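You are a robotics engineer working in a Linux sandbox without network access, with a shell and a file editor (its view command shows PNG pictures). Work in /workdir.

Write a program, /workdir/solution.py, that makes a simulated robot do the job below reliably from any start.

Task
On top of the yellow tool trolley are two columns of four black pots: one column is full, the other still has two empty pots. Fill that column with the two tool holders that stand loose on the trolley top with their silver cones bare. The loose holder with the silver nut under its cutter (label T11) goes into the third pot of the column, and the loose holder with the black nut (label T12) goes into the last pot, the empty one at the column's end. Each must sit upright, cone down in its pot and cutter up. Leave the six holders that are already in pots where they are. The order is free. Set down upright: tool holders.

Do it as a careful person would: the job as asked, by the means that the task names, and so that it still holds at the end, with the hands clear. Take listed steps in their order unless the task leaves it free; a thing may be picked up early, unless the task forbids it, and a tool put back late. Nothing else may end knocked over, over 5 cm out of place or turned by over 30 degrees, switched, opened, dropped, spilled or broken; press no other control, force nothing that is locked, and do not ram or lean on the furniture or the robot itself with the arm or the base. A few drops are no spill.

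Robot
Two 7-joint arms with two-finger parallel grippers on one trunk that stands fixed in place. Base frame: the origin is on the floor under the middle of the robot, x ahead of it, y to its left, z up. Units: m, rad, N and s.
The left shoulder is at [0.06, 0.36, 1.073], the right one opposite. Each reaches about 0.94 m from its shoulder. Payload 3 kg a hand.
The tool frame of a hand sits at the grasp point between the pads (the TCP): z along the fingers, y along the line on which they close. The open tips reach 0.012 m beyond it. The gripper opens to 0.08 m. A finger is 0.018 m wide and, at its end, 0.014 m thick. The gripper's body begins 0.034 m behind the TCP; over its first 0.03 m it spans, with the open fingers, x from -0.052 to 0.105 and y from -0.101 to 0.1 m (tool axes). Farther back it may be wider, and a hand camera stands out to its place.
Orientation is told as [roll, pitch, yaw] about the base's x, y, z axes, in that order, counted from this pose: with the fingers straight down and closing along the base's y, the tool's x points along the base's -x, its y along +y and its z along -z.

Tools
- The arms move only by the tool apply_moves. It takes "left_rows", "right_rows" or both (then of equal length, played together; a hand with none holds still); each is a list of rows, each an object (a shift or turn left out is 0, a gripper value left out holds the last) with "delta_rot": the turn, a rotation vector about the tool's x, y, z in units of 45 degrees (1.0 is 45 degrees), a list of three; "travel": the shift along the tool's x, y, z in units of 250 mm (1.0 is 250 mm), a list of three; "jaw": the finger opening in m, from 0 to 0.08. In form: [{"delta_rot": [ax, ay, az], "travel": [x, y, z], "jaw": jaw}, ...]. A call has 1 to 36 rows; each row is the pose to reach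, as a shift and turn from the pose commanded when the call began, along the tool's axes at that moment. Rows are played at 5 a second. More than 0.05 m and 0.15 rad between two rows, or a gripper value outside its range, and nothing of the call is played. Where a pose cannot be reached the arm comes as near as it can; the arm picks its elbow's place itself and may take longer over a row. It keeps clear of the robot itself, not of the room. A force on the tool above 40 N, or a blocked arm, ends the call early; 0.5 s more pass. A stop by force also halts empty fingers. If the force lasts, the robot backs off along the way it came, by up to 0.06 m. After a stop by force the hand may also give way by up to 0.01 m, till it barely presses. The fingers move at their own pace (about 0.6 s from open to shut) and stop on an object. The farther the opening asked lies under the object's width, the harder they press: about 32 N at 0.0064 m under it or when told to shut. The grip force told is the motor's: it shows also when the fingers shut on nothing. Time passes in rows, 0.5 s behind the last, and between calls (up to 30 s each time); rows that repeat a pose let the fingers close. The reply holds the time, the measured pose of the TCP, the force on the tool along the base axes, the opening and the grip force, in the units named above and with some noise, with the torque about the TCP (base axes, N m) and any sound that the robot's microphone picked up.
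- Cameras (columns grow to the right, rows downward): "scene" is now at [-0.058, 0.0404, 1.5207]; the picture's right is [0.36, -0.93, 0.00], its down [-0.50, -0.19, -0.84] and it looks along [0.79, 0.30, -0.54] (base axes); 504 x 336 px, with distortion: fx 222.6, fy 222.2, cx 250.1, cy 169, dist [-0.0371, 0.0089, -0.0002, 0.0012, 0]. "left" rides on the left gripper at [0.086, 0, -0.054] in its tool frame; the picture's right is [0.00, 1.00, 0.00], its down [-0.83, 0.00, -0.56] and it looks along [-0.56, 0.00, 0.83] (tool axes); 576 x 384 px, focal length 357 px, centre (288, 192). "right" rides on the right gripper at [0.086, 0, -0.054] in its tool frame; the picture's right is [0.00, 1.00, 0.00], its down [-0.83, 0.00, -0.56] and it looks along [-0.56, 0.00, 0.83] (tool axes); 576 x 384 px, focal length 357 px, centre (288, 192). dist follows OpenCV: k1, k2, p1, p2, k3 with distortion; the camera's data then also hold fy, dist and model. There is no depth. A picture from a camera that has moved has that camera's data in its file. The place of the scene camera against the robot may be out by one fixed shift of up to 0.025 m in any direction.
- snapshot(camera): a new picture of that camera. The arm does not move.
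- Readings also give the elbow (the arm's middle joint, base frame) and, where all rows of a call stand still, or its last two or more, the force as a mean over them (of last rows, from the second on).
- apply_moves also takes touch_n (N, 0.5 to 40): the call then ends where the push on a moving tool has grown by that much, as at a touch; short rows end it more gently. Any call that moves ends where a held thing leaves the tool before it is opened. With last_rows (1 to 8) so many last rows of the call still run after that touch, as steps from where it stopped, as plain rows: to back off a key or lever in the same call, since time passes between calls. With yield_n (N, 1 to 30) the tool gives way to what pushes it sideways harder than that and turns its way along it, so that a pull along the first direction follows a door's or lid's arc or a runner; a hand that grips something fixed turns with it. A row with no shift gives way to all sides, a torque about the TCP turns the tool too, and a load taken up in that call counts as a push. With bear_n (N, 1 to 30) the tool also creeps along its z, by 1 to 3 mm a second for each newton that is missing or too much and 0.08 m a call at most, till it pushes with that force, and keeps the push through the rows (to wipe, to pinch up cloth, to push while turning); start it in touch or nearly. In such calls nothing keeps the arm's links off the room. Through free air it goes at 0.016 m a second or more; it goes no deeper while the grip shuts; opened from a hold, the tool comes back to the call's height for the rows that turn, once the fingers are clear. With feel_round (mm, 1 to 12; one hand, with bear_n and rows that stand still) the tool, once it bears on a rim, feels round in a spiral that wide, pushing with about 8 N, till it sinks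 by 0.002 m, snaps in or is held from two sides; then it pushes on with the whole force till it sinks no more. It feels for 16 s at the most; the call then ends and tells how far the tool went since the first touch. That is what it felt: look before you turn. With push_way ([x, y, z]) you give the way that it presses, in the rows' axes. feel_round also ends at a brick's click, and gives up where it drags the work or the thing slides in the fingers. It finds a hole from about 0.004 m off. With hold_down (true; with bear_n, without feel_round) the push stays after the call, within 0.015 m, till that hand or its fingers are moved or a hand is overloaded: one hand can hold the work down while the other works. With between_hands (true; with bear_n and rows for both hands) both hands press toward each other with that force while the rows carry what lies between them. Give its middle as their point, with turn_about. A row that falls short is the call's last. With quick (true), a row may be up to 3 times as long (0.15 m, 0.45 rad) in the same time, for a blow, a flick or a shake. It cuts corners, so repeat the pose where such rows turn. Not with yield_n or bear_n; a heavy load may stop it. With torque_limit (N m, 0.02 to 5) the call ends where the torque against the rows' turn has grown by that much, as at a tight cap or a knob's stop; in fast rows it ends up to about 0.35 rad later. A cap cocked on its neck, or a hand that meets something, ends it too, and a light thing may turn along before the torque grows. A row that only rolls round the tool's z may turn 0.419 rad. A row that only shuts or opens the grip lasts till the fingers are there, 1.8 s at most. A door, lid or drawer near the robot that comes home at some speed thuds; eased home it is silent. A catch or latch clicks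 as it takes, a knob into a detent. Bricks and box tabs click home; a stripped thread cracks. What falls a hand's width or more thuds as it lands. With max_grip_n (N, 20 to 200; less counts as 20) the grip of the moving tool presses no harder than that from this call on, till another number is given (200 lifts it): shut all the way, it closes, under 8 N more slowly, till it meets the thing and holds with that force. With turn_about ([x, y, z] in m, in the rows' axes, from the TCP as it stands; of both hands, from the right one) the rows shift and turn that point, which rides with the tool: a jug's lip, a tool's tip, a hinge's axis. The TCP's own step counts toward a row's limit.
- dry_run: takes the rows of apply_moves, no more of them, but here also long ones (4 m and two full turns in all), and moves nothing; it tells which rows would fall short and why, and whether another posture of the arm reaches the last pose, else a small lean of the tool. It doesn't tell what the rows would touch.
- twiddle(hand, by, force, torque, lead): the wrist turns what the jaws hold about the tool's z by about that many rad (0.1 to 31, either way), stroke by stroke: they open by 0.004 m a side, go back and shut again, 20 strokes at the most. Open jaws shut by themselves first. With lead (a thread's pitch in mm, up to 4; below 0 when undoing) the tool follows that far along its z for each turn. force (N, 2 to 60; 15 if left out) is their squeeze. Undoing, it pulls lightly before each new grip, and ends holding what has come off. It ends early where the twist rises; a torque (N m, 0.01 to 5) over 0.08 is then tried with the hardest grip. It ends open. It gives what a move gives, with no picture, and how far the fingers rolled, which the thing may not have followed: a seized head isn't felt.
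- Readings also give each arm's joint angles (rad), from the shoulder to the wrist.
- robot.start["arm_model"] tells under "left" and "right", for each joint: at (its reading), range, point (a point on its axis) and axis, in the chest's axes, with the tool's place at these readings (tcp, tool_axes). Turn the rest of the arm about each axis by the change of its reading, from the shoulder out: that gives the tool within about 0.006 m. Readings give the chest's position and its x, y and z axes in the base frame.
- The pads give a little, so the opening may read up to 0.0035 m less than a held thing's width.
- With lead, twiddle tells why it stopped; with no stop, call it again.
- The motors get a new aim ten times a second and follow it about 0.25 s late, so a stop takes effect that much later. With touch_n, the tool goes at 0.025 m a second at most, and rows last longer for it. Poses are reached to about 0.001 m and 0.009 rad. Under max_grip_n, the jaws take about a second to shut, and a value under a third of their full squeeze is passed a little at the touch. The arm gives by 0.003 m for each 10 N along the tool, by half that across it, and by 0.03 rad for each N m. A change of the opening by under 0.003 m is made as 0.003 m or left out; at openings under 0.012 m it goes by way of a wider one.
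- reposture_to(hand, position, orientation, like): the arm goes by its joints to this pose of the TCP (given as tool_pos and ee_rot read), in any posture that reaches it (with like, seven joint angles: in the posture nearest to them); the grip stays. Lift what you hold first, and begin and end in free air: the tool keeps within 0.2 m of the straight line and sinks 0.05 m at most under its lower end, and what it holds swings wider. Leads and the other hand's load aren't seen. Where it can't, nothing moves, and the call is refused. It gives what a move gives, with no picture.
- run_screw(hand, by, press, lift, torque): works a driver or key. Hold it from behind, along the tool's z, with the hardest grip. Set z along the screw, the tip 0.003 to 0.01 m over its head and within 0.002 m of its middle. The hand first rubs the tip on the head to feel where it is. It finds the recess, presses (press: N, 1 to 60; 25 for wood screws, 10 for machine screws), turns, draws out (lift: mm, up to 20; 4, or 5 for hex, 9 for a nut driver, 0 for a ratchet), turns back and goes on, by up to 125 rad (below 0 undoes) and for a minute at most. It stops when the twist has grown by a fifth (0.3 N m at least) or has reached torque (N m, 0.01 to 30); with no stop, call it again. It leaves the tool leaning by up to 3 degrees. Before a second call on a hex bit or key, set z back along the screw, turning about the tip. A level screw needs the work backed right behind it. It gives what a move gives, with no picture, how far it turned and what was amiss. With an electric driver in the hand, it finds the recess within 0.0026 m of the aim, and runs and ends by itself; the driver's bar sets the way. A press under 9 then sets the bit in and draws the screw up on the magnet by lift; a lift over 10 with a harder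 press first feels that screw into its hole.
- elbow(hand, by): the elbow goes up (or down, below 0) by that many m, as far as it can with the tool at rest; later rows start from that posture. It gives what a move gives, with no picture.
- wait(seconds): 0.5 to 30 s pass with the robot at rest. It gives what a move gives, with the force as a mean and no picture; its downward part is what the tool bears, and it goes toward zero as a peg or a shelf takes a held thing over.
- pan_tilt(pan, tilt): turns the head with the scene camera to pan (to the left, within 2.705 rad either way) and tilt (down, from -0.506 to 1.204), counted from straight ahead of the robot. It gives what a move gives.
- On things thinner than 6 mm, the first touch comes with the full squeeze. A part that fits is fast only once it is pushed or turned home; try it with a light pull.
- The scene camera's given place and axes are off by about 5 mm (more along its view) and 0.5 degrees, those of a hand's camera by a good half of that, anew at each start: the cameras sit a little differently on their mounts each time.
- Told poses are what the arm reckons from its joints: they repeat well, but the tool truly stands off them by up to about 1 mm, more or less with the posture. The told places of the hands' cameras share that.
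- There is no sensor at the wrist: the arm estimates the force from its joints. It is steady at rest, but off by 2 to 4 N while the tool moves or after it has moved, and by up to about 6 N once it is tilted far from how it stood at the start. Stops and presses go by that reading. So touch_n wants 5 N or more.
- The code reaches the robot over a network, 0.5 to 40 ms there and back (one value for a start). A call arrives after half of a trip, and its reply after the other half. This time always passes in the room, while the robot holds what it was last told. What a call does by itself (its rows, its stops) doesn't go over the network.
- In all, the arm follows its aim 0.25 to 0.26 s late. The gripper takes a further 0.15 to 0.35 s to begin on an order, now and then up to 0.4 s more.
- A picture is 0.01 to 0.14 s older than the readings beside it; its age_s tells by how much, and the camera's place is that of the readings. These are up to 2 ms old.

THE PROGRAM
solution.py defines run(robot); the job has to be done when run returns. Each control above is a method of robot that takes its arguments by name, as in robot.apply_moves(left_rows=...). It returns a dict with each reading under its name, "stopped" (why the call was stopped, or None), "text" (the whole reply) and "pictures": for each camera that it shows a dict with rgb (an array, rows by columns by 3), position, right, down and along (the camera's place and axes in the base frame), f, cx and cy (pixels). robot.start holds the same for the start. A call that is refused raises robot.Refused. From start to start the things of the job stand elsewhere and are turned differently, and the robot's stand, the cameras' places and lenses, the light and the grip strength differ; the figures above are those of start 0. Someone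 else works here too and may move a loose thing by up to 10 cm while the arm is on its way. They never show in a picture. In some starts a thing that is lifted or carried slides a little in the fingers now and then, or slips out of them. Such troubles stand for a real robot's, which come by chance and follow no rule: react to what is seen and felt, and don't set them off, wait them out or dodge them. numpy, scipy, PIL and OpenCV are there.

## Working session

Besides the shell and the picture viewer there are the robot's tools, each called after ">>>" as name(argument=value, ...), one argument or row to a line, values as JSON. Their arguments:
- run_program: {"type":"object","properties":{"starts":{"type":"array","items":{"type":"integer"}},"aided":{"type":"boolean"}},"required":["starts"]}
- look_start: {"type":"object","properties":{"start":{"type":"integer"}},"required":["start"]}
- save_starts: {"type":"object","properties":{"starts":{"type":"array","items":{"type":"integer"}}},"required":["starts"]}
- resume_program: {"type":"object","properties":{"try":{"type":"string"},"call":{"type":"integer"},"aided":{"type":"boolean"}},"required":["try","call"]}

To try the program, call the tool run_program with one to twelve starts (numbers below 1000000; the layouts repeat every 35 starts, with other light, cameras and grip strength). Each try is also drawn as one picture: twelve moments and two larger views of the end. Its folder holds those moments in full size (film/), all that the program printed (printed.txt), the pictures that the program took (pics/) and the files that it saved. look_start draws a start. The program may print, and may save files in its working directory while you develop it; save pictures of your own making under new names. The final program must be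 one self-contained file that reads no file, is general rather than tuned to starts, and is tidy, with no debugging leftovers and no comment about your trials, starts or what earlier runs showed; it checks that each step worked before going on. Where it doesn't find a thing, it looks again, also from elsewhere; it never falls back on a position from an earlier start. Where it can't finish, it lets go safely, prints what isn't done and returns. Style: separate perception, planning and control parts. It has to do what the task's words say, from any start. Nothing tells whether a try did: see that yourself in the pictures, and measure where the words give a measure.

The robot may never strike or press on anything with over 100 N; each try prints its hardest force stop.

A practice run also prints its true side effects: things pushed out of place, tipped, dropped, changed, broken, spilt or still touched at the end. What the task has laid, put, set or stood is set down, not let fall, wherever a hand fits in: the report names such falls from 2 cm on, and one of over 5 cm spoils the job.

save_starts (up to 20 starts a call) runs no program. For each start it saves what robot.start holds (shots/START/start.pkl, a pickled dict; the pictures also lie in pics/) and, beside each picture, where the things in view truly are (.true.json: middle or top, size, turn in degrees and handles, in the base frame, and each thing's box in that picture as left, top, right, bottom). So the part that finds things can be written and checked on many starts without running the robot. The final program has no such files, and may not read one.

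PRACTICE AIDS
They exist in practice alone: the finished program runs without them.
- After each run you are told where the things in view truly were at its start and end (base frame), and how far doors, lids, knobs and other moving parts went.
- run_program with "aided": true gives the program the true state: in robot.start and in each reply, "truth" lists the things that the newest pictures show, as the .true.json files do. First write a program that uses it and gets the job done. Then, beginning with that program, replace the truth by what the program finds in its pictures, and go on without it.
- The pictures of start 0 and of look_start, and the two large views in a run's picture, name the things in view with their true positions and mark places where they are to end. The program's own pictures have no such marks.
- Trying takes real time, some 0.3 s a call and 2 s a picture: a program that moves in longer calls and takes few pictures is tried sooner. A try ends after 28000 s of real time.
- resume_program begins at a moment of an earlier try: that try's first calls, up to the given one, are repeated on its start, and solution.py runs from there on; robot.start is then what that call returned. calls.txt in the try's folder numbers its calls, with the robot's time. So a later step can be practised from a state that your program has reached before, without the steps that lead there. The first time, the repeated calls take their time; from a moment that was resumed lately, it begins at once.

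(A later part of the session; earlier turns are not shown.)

View /workdir/dev/m.png

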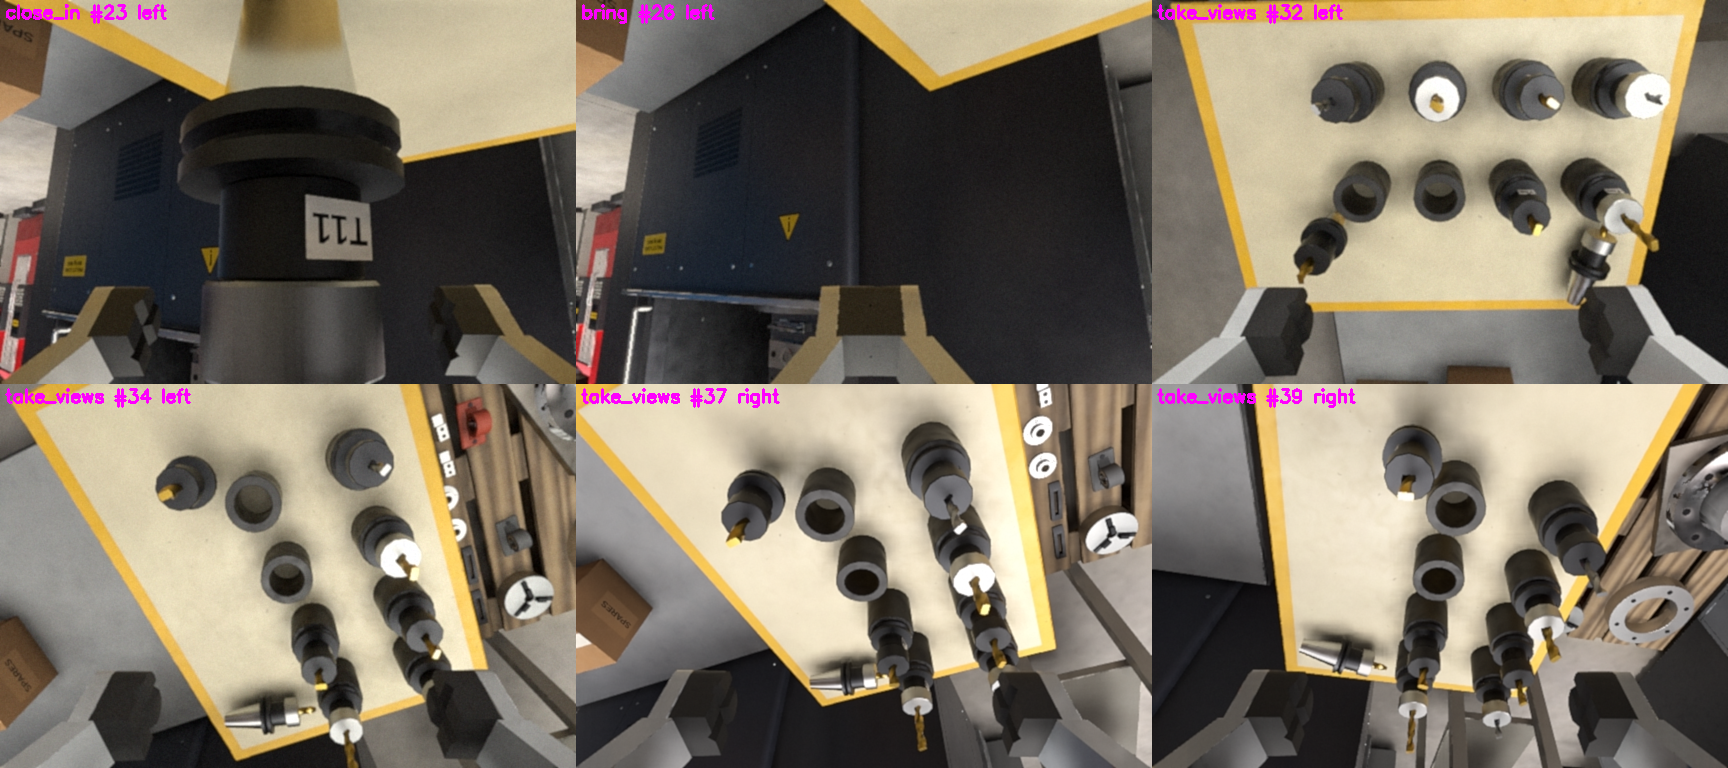

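```bash
cd /workdir; ls; wc -l src/*.py; cat src/00_head.py src/10_perception.py
```

```text
dev
pics
runs
shots
solution.py
src
start0
  113 src/00_head.py
  417 src/10_perception.py
  178 src/15_scene.py
  348 src/20_planning.py
  120 src/30_control.py
  187 src/40_job.py
 1363 total
"""Put the two loose tool holders into the two empty pots on the tool trolley.

Parts: shapes and geometry, perception, planning, control, and the job itself.
All places are in the robot's base frame, in metres and radians.
"""
from dataclasses import dataclass, field, replace

import cv2
import numpy as np
from scipy import ndimage
from scipy.spatial.transform import Rotation

# ======================================================================================
# Shapes and geometry
# ======================================================================================

HANDS = ("left", "right")
UP = np.array([0.0, 0.0, 1.0])
FINGERS_DOWN = np.diag([-1.0, 1.0, -1.0])

TROLLEY_HEIGHT, TROLLEY_SIZE = 0.78, np.array([0.69, 0.50])
POT_HEIGHT, POT_RADIUS, BORE_RADIUS = 0.0695, 0.0358, 0.0245
POT_PITCH, COLUMN_PITCH = 0.110, 0.140
SEAT_HEIGHT = 0.005                     # a seated holder's tip above the trolley top
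NUT_LOW, NUT_HIGH, NUT_RADIUS = 0.1066, 0.1272, 0.0234
FLANGE_LOW, FLANGE_HIGH, FLANGE_RADIUS = 0.0653, 0.0808, 0.0313
HOLDER_LENGTH = {"T11": 0.158, "T12": 0.167, "unnamed": 0.167, "racked": 0.187}
KINDS = ("T11", "T12")


@dataclass(eq=False)
class Body:
    """A solid of revolution: a "pot", or a holder of one of the kinds in HOLDER_LENGTH."""
    kind: str
    foot: np.ndarray
    axis: np.ndarray = field(default_factory=UP.copy)
    seated: bool = False

    @property
    def parts(self):
        """(name, lower height, upper height, lower radius, upper radius), foot first."""
        if self.kind == "pot":
            return [("pot", 0.0023, POT_HEIGHT, POT_RADIUS, POT_RADIUS)]
        return [("cone", 0.0, FLANGE_LOW, 0.0127, 0.021),
                ("flange", FLANGE_LOW, FLANGE_HIGH, FLANGE_RADIUS, FLANGE_RADIUS),
                ("neck", FLANGE_HIGH, NUT_LOW, 0.0197, 0.0197),
                ("nut", NUT_LOW, NUT_HIGH, NUT_RADIUS, NUT_RADIUS),
                ("cutter", NUT_HIGH, HOLDER_LENGTH[self.kind], 0.007, 0.007)]

    @property
    def lean(self):
        return float(np.arccos(np.clip(self.axis[2], -1.0, 1.0)))

    def at(self, height):
        return self.foot + height * self.axis

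    def moved(self, pose):
        return replace(self, foot=pose.p + pose.R @ self.foot, axis=pose.R @ self.axis)


@dataclass
class Pose:
    """A place and a turn; the columns of R are the frame's axes."""
    p: np.ndarray
    R: np.ndarray

    def inverse(self):
        return Pose(-self.R.T @ self.p, self.R.T)

    def shifted(self, by):
        return Pose(self.p + by, self.R)

    def backed(self, by):
        return self.shifted(-by * self.R[:, 2])

    def towards(self, other, share):
        return Pose(self.p + share * (other.p - self.p),
                    turn(share * turn_between(self.R, other.R)) @ self.R)


def unit(v):
    return v / np.maximum(np.linalg.norm(v, axis=-1, keepdims=True), 1e-12)


def turn(vector):
    return Rotation.from_rotvec(vector).as_matrix()


def turn_between(start, end):
    """The rotation vector, in the outer frame, that takes one turn to another."""
    return Rotation.from_matrix(end @ np.swapaxes(start, -1, -2)).as_rotvec()


def turn_onto(a, b):
    """The smallest turn that lays direction a on direction b."""
    normal = np.cross(a, b)
    return turn(unit(normal) * np.arctan2(np.linalg.norm(normal), a @ b))


def level_axes(heading):
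    """Two horizontal unit vectors, as rows: along a heading and to its left."""
    return turn(heading * UP).T[:2]


def tool_turn(heading, tilt):
    """Fingers tilted from straight down toward a heading, the camera beneath them."""
    return turn(heading * UP) @ turn([0.0, -tilt, 0.0]) @ FINGERS_DOWN


CAMERA_SLANT = 0.597
CAMERA_MOUNT = Pose(np.array([0.086, 0.0, -0.054]), turn([0.0, -CAMERA_SLANT, 0.0]) @ turn(np.pi / 2 * UP))




# ======================================================================================
# Perception
# ======================================================================================

# What a pixel is expected to show, from darkest to brightest.
FINGER, UNKNOWN, ROOM, BORE, BLACK, BLACK_FACE, SILVER, TOP = range(-3, 5)
CELL = 0.004
BLUR_SHIFT = 0.35           # pixels by which an edge creeps toward its dark side
MOUNT_DOUBT = np.array([0.003, 0.003, 0.004, 0.005, 0.005, 0.005])
PICTURE_DOUBT = np.array([0.0005, 0.0005, 0.0005, 0.0015, 0.0015, 0.0015])


class View:
    """A picture with its camera. mount holds the camera's error, shared by all its pictures."""

    def __init__(self, picture, mount, opening=None):
        self.picture, self.mount, self.error = picture, mount, np.zeros(6)
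        self.rgb = np.asarray(picture["rgb"], np.float32)
        self.gray = cv2.GaussianBlur(self.rgb[..., :2].mean(2), (0, 0), 0.7)
        axes = np.array([picture[name] for name in ("right", "down", "along")]).T
        self.told = Pose(np.array(picture["position"]), Rotation.from_matrix(axes).as_matrix())
        self.fingers = np.zeros(self.gray.shape, np.uint8)
        self.edges = {}
        for side in () if opening is None else (-1, 1):
            corners = np.array([[x, side * (opening / 2 + y), z] for x in (-0.016, 0.016)
                                for y, z in [(-0.006, 0.016), (0.02, 0.016), (0.04, -0.03), (-0.006, -0.03)]])
            fill(self.fingers, self._pixels((corners - CAMERA_MOUNT.p) @ CAMERA_MOUNT.R), 1)

    @property
    def pose(self):
        error = self.mount + self.error
        return Pose(self.told.p + self.told.R @ error[:3], self.told.R @ turn(error[3:]))

    def _pixels(self, local):
        depth = np.maximum(local[..., 2], 1e-3)
        x, y = local[..., 0] / depth, local[..., 1] / depth
        if "dist" in self.picture:
            k1, k2, p1, p2, k3 = self.picture["dist"]
            r = np.minimum(x * x + y * y, 4.0)
            gain = 1 + r * (k1 + r * (k2 + r * k3))
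            x, y = (x * gain + 2 * p1 * x * y + p2 * (r + 2 * x * x),
                    y * gain + 2 * p2 * x * y + p1 * (r + 2 * y * y))
        f = self.picture["f"]
        return np.stack([self.picture["cx"] + f * x, self.picture["cy"] + self.picture.get("fy", f) * y], -1) - 0.5

    def project(self, points):
        """Pixels (column, row) and depths of points."""
        pose = self.pose
        local = (points - pose.p) @ pose.R
        return self._pixels(local), local[..., 2]

    def sample(self, image, points, outside=0.0):
        return look_up(image, self.project(points)[0], outside)


def look_up(image, pixels, outside=0.0, order=1):
    return ndimage.map_coordinates(image, np.moveaxis(pixels[..., ::-1], -1, 0), order=order, cval=outside)


def fill(image, pixels, value):
    outline = cv2.convexHull(np.round(np.clip(pixels, -4000, 4000) * 16).astype(np.int32))
    cv2.fillConvexPoly(image, outline, int(value), shift=4)


def across(axis):
    """Two unit vectors, as rows, square to an axis and to each other."""
    return turn_onto(UP, axis).T[:2]


def ring(body, height, radius, count=48):
    angles = np.linspace(0.0, 2 * np.pi, count, endpoint=False)
    return body.at(height) + radius * np.stack([np.cos(angles), np.sin(angles)], 1) @ across(body.axis)


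def visible_parts(body):
    return [part for part in body.parts if not (body.seated and part[0] == "cone")]


def shades(body, part):
    """The shade of a part's side and of its ends."""
    if part == "cone" or (part == "nut" and body.kind == "T11"):
        return SILVER, SILVER
    if part == "cutter" or (part == "nut" and body.kind != "T12"):
        return UNKNOWN, UNKNOWN
    return BLACK, BLACK_FACE


def render(view, outline, bodies):
    """Per pixel, the expected shade and the number of the body seen there (-1 for none)."""
    shade = np.full(view.gray.shape, ROOM, np.int16)
    owner = np.full(view.gray.shape, -1, np.int16)
    corners = np.concatenate([np.linspace(a, b, 60) for a, b in zip(outline, np.roll(outline, 1, 0))])
    pixels, depth = view.project(corners)
    if (depth > 0.05).sum() > 2:
        fill(shade, pixels[depth > 0.05], TOP)
    eye = view.pose.p
    parts = [(number, body, part) for number, body in enumerate(bodies) for part in visible_parts(body)]
    parts.sort(key=lambda item: -np.linalg.norm(item[1].at((item[2][1] + item[2][2]) / 2) - eye))
    for number, body, (name, low, high, r_low, r_high) in parts:
        pixels, depth = view.project(np.vstack([ring(body, low, r_low), ring(body, high, r_high)]))
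        if depth.min() < 0.02:
            continue
        side, end = shades(body, name)
        fill(owner, pixels, number)
        fill(shade, pixels, side)
        if (eye - body.foot) @ body.axis > high:
            fill(shade, pixels[len(pixels) // 2:], end)
            if name == "pot":
                fill(shade, view.project(ring(body, high, BORE_RADIUS))[0], BORE)
    shade[view.fingers > 0] = FINGER
    return shade, owner


def contours(body, eye):
    """Points on a body's rims and flanks as an eye sees them, and the tangents there."""
    found = []
    rims = [(POT_HEIGHT, BORE_RADIUS)] if body.kind == "pot" else []
    aside = eye - body.foot - ((eye - body.foot) @ body.axis) * body.axis
    spacing = np.clip(0.015 * np.linalg.norm(eye - body.at(FLANGE_LOW)), 0.001, 0.004)
    for name, low, high, r_low, r_high in visible_parts(body):
        if name == "cutter":
            continue
        rims += [(low, r_low), (high, r_high)] if name != "neck" else []
        heights = np.linspace(low, high, int((high - low) / spacing) + 2)[1:-1]
        radii = np.interp(heights, [low, high], [r_low, r_high])
        cos = np.clip(radii / max(np.linalg.norm(aside), 1e-6), 0.0, 1.0)[:, None]
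        for side in (-1, 1):
            out = cos * unit(aside) + side * np.sqrt(1 - cos ** 2) * np.cross(body.axis, unit(aside))
            slope = body.axis + out * (r_high - r_low) / (high - low)
            found.append((body.foot + np.outer(heights, body.axis) + radii[:, None] * out, slope))
    for height, radius in rims:
        points = ring(body, height, radius, int(0.19 / spacing))
        found.append((points, np.cross(body.axis, unit(points - body.at(height)))))
    return [np.vstack(column) for column in zip(*found)]


@dataclass
class Edges:
    """Contour points of one body (in its own frame) and where a picture shows them."""
    points: np.ndarray
    normals: np.ndarray
    pixels: np.ndarray
    sure: np.ndarray        # false where the unknown room lies behind the point
    expected: int           # how many sure points were looked for


def body_frame(body):
    return Pose(body.foot, turn_onto(UP, body.axis))


def match_edges(view, outline, bodies, wanted, reach):
    """Note in the view where it shows the wanted bodies' contours, within reach of their places."""
    shade, owner = render(view, outline, bodies)
    for body in wanted:
        view.edges.pop(body, None)
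        mine = owner == bodies.index(body)
        if not mine.any():
            continue
        points, tangents = contours(body, view.pose.p)
        pixels, depth = view.project(points)
        normals = unit(view.project(points + 1e-4 * tangents)[0] - pixels)[:, ::-1] * [1, -1]
        sides = pixels + np.multiply.outer([-2.5, -1.2, 1.2, 2.5], normals)
        far_a, a, b, far_b = look_up(shade, sides, FINGER, order=0)
        use = look_up(mine, sides[1:3], False, order=0).any(0) & (depth > 0.03) & (a == far_a) & (b == far_b)
        sure = np.minimum(a, b) != ROOM
        a, b = (np.where(one == ROOM, np.where(other == SILVER, BLACK, TOP), one) for one, other in ((a, b), (b, a)))
        use &= (np.minimum(a, b) >= BORE) & (np.abs(a - b) >= 2) & in_front(view, points, body)
        if not use.any():
            continue
        points, pixels, normals, sure = points[use], pixels[use], normals[use], sure[use]
        span = np.clip(view.picture["f"] * reach / depth[use], 2.5, 30.0)
        offset, good = find_steps(view.gray, pixels, normals * np.sign(b - a)[use, None], span)
        frame = body_frame(body)
        view.edges[body] = Edges(((points - frame.p) @ frame.R)[good], normals[good],
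                                 (pixels + offset)[good], sure[good], sure.sum())


def find_steps(gray, pixels, ways, span):
    """From each pixel, the offset along its way to the best step from dark to bright, and whether it is clear."""
    shares = np.linspace(-1.0, 1.0, 33)
    line = pixels[:, None] + (span[:, None] * shares)[..., None] * ways[:, None]
    before, after = (look_up(gray, line + side * ways[:, None], np.nan) for side in (-0.8, 0.8))
    step, level = np.nan_to_num(after - before), np.nan_to_num(after + before) / 2
    rows = np.arange(len(step))
    best = np.clip(np.argmax(step * (1.0 - 0.4 * shares ** 2), 1), 1, len(shares) - 2)
    for _ in range(3):
        best = np.clip(best + np.argmax([step[rows, best + k] for k in (-1, 0, 1)], 0) - 1, 1, len(shares) - 2)
    left, peak, right = (step[rows, best + k] for k in (-1, 0, 1))
    share = shares[best] + (shares[1] - shares[0]) * 0.5 * (right - left) / np.maximum(2 * peak - left - right, 1e-6)
    clear = (peak >= np.maximum(left, right)) & (peak > 4.0 + 0.08 * level[rows, best])
    return (span * share + BLUR_SHIFT)[:, None] * ways, clear


def in_front(view, points, body):
    """Which of a body's contour points the body itself doesn't hide."""
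    rays = unit(view.pose.p - points)
    probes = points[:, None] + np.arange(0.004, 0.09, 0.004)[:, None] * rays[:, None] - body.foot
    height = probes @ body.axis
    radial = np.linalg.norm(probes - height[..., None] * body.axis, axis=-1)
    free = np.ones(len(points), bool)
    for _, low, high, r_low, r_high in visible_parts(body):
        inside = radial < np.interp(height, [low, high], [r_low, r_high]) - 0.0007
        free &= ~(inside & (height > low + 0.0003) & (height < high - 0.0003)).any(1)
    return free


def edge_misses(view, body, edges):
    """For a body's matched edges: the points, how far off they are and the doubt, both in pixels."""
    frame = body_frame(body)
    points = frame.p + edges.points @ frame.R.T
    pixels, depth = view.project(points)
    return points, ((edges.pixels - pixels) * edges.normals).sum(1), np.hypot(0.5, 0.0004 * view.picture["f"] / depth)


def support(views, body):
    """The share of a body's expected edges that the pictures show, and how many were expected."""
    expected = found = 0
    for view in views:
        if body in view.edges:
            edges = view.edges[body]
            _, miss, doubt = edge_misses(view, body, edges)
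            expected += edges.expected
            found += (edges.sure & (np.abs(miss) < 2 * doubt)).sum()
    return found / max(expected, 1), expected


@dataclass
class Freedom:
    """Ways in which bodies may move together in a fit: rows of (shift, turn), each as long as its doubt."""
    bodies: list
    ways: np.ndarray
    pivot: np.ndarray
    spent: np.ndarray = 0.0


def adjust(views, freedoms, softness, calibrate):
    """One robust least-squares step that lays the bodies' contours on their matched edges.

    It also corrects each picture's own small error and, with calibrate, the cameras' mounts.
    """
    mounts = list({id(view.mount): view.mount for view in views}.values()) if calibrate else []
    errors = [(view.error, PICTURE_DOUBT) for view in views] + [(mount, MOUNT_DOUBT) for mount in mounts]
    starts = 6 * len(errors) + np.cumsum([0] + [len(freedom.ways) for freedom in freedoms])
    normal = np.eye(starts[-1])
    pull = -np.concatenate([error / doubt for error, doubt in errors]
                           + [freedom.spent + np.zeros(len(freedom.ways)) for freedom in freedoms])
    for view in views:
        pose = view.pose
        for body, edges in view.edges.items():
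            points, miss, doubt = edge_misses(view, body, edges)
            local = (points - pose.p) @ pose.R
            slope = np.column_stack([edges.normals, -(edges.normals * local[:, :2]).sum(1) / local[:, 2]])
            slope *= view.picture["f"] / local[:, 2:]
            rates = np.zeros((len(miss), starts[-1]))
            for k, (error, error_doubt) in enumerate(errors):
                if error is view.error or error is view.mount:
                    rates[:, 6 * k:6 * k + 6] = -np.hstack([slope, np.cross(local, slope)]) * error_doubt
            slope = slope @ pose.R.T
            for freedom, start in zip(freedoms, starts):
                if body in freedom.bodies:
                    lever = np.cross(points - freedom.pivot, slope)
                    rates[:, start:start + len(freedom.ways)] = np.hstack([slope, lever]) @ freedom.ways.T
            weight = 0.25 / doubt ** 2 / (1 + (miss / (softness * doubt)) ** 2) ** 2
            normal += rates.T @ (rates * weight[:, None])
            pull += rates.T @ (miss * weight)
    step = np.linalg.solve(normal, pull)
    for k, (error, doubt) in enumerate(errors):
        error += step[6 * k:6 * k + 6] * doubt
    for freedom, start in zip(freedoms, starts):
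        amounts = step[start:start + len(freedom.ways)]
        freedom.spent = freedom.spent + amounts
        shift, spin = np.split(amounts @ freedom.ways, 2)
        for body in freedom.bodies:
            body.foot = freedom.pivot + shift + turn(spin) @ (body.foot - freedom.pivot)
            body.axis = turn(spin) @ body.axis
        freedom.pivot = freedom.pivot + shift


def free(bodies, doubts, pivot=None):
    """A Freedom along and about the base's axes, with these six doubts; 0 locks a way."""
    return Freedom(bodies, np.diag(doubts)[np.nonzero(doubts)], bodies[0].foot if pivot is None else pivot)


@dataclass
class Trolley:
    """The trolley's top: its middle and the heading of its long side."""
    middle: np.ndarray
    heading: float

    @property
    def outline(self):
        corners = np.array([[1, 1], [1, -1], [-1, -1], [-1, 1]]) * TROLLEY_SIZE / 2
        return self.middle + corners @ level_axes(self.heading)

    def inset(self, points):
        """How far inside the top's edge points lie."""
        return (TROLLEY_SIZE / 2 - np.abs((points - self.middle) @ level_axes(self.heading).T)).min(-1)


def floor_plan(middle, half, cell):
    """A square grid of points round a middle."""
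    ticks = np.arange(-half, half + cell / 2, cell)
    return middle + np.stack(np.meshgrid(ticks, ticks, [0.0], indexing="ij"), -1)[:, :, 0]


def find_trolley(views, middle, half):
    """The pale top with its yellow edge, within half of a middle; or None."""
    cell = half / 90
    plan = floor_plan(middle, half, cell)
    yellow, pale, seen = np.zeros((3,) + plan.shape[:2], np.float32)
    for view in views:
        red, green, blue = np.moveaxis(view.rgb, -1, 0) + 1.0
        is_yellow = (blue < 0.55 * green) & (green > 0.66 * red) & (green < 1.05 * red) & (red > 90)
        is_pale = (blue > 0.55 * green) & (green > 0.85 * red) & (red > 130)
        clear = (view.fingers == 0).astype(np.float32)
        yellow += view.sample(is_yellow * clear, plan)
        pale += view.sample(is_pale * clear, plan)
        seen += view.sample(clear, plan)
    yellow, pale = (ndimage.gaussian_filter(share / np.maximum(seen, 1.0), 0.7) for share in (yellow, pale))
    stencil = floor_plan(np.zeros(3), cell * int(0.45 / cell), cell)
    best = (0.0, None)
    for heading in np.radians(np.arange(0.0, 180.0, 1.5)):
        inset = Trolley(np.zeros(3), heading).inset(stencil)
        edge, inner = ((inset > 0) & (inset < 0.018)).astype(np.float32), (inset > 0.018).astype(np.float32)
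        score = (cv2.filter2D(yellow, -1, edge / edge.sum(), borderType=cv2.BORDER_CONSTANT)
                 * cv2.filter2D(pale - yellow, -1, inner / inner.sum(), borderType=cv2.BORDER_CONSTANT))
        at = np.unravel_index(np.argmax(score), score.shape)
        if score[at] > best[0]:
            best = (score[at], Trolley(plan[at], heading))
    return best[1] if best[0] > 0.08 else None


def top_brightness(view, shade):
    return np.percentile(view.gray[shade == TOP], 75) if (shade == TOP).any() else 200.0


class Votes:
    """Per point of the space over the trolley, how far the pictures speak for something black there."""
    HEIGHTS = np.arange(0.0, 0.13, 0.008)

    def __init__(self, views, trolley, known):
        self.plan = floor_plan(trolley.middle, 0.46, CELL)
        space = self.plan + self.HEIGHTS[:, None, None, None] * UP
        self.inset = trolley.inset(self.plan)
        self.votes, count = np.zeros((2,) + space.shape[:3], np.float32)
        for view in views:
            shade, owner = render(view, trolley.outline, known)
            dark = np.clip((0.55 - view.gray / top_brightness(view, shade)) / 0.1, -1.0, 1.0)
            on_top = ndimage.binary_erosion(shade == TOP, iterations=2)
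            vote = np.where(on_top, dark, np.minimum(0.3 * dark, 0.1 * dark))
            vote[(owner >= 0) | (shade == FINGER)] = 0.0
            pixels = view.project(space)[0]
            self.votes += look_up(vote, pixels, order=0)
            count += look_up(np.where(on_top, 1.0, 0.3), pixels, 0.3, order=0)
        self.votes /= np.maximum(count, 0.6 * len(views))

    def summed(self, offsets, layers=None):
        """For each cell, the mean vote at these offsets from it."""
        layers = self.votes if layers is None else layers
        cells = np.round(offsets / [CELL, CELL, self.HEIGHTS[1]]).astype(int)
        return sum(np.roll(layers[min(max(k, 0), len(layers) - 1)], (-i, -j), (0, 1)) for i, j, k in cells) / len(cells)

    def of_body(self, body, names):
        """For each cell, the vote for the named parts of a body whose foot is offset from it."""
        rings = [ring(body, height, radius - 0.003, 12)
                 for name, low, high, radius, _ in body.parts if name in names
                 for height in np.linspace(low + 0.004, high - 0.004, 3)]
        return self.summed(np.vstack(rings))

    def peaks(self, scores, inset, count):
        """The best few (score, place) that lie this far inside the top's edge."""
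        scores = np.where(self.inset > inset, scores, -1.0)
        tops = np.argwhere((scores == ndimage.maximum_filter(scores, 9)) & (scores > 0.0))
        return sorted(((scores[i, j], self.plan[i, j]) for i, j in tops), key=lambda peak: -peak[0])[:count]


def find_pots(views, trolley):
    """The eight pots as two columns of four, or None."""
    votes = Votes(views, trolley, [])
    single = votes.of_body(Body("pot", np.zeros(3)), ["pot"])[None]
    pattern = np.array([[(row - 1.5) * POT_PITCH, side * COLUMN_PITCH] for side in (-0.5, 0.5) for row in range(4)])
    layouts = [pattern @ level_axes(heading) for heading in np.radians(np.arange(0.0, 180.0, 1.0))]
    found = [(*peak, layout) for layout in layouts for peak in votes.peaks(votes.summed(layout, single), 0.08, 1)]
    score, middle, layout = max(found, key=lambda peak: peak[0], default=(0.0, None, None))
    return [Body("pot", middle + offset) for offset in layout] if score > 0.35 else None


def openness(views, pot):
    """How plainly the pictures show the dark wall of a pot's bore within its grey rim: near 1 if empty."""
    shares = []
    inside, on_rim = (ring(pot, POT_HEIGHT, radius) for radius in (BORE_RADIUS - 0.0025, BORE_RADIUS + 0.004))
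    for view in views:
        inner, outer = (view.sample(np.where(view.fingers, np.nan, view.gray), points, np.nan)
                        for points in (inside, on_rim))
        rays = inside - view.pose.p
        on_wall = np.linalg.norm((inside - 0.05 * rays / rays[:, 2:] - pot.foot)[:, :2], axis=1) > BORE_RADIUS
        seen = np.isfinite(inner + outer) & on_wall
        if seen.mean() > 0.3:
            rim = np.median(outer[seen])
            shares.append(np.mean((outer > 1.25 * inner + 3.0)[seen] & (np.abs(outer - rim) < 0.3 * rim)[seen]))
    return max(shares, default=0.0)


def nut_brightness(views, trolley, holder, others):
    """The brightness of a holder's nut against the trolley top: high if silver."""
    ratios = []
    for view in views:
        shade, owner = render(view, trolley.outline, [replace(holder, kind="racked")] + others)
        nut = np.zeros(shade.shape, np.uint8)
        fill(nut, view.project(np.vstack([ring(holder, h, NUT_RADIUS - 0.002) for h in (NUT_LOW + 0.002, NUT_HIGH)]))[0], 1)
        ratios.append(view.gray[(nut > 0) & (owner == 0) & (shade == UNKNOWN)] / top_brightness(view, shade))
    ratios = np.concatenate(ratios)
    return float(np.mean(np.percentile(ratios, [10, 30, 50]))) if len(ratios) > 100 else np.nan
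```

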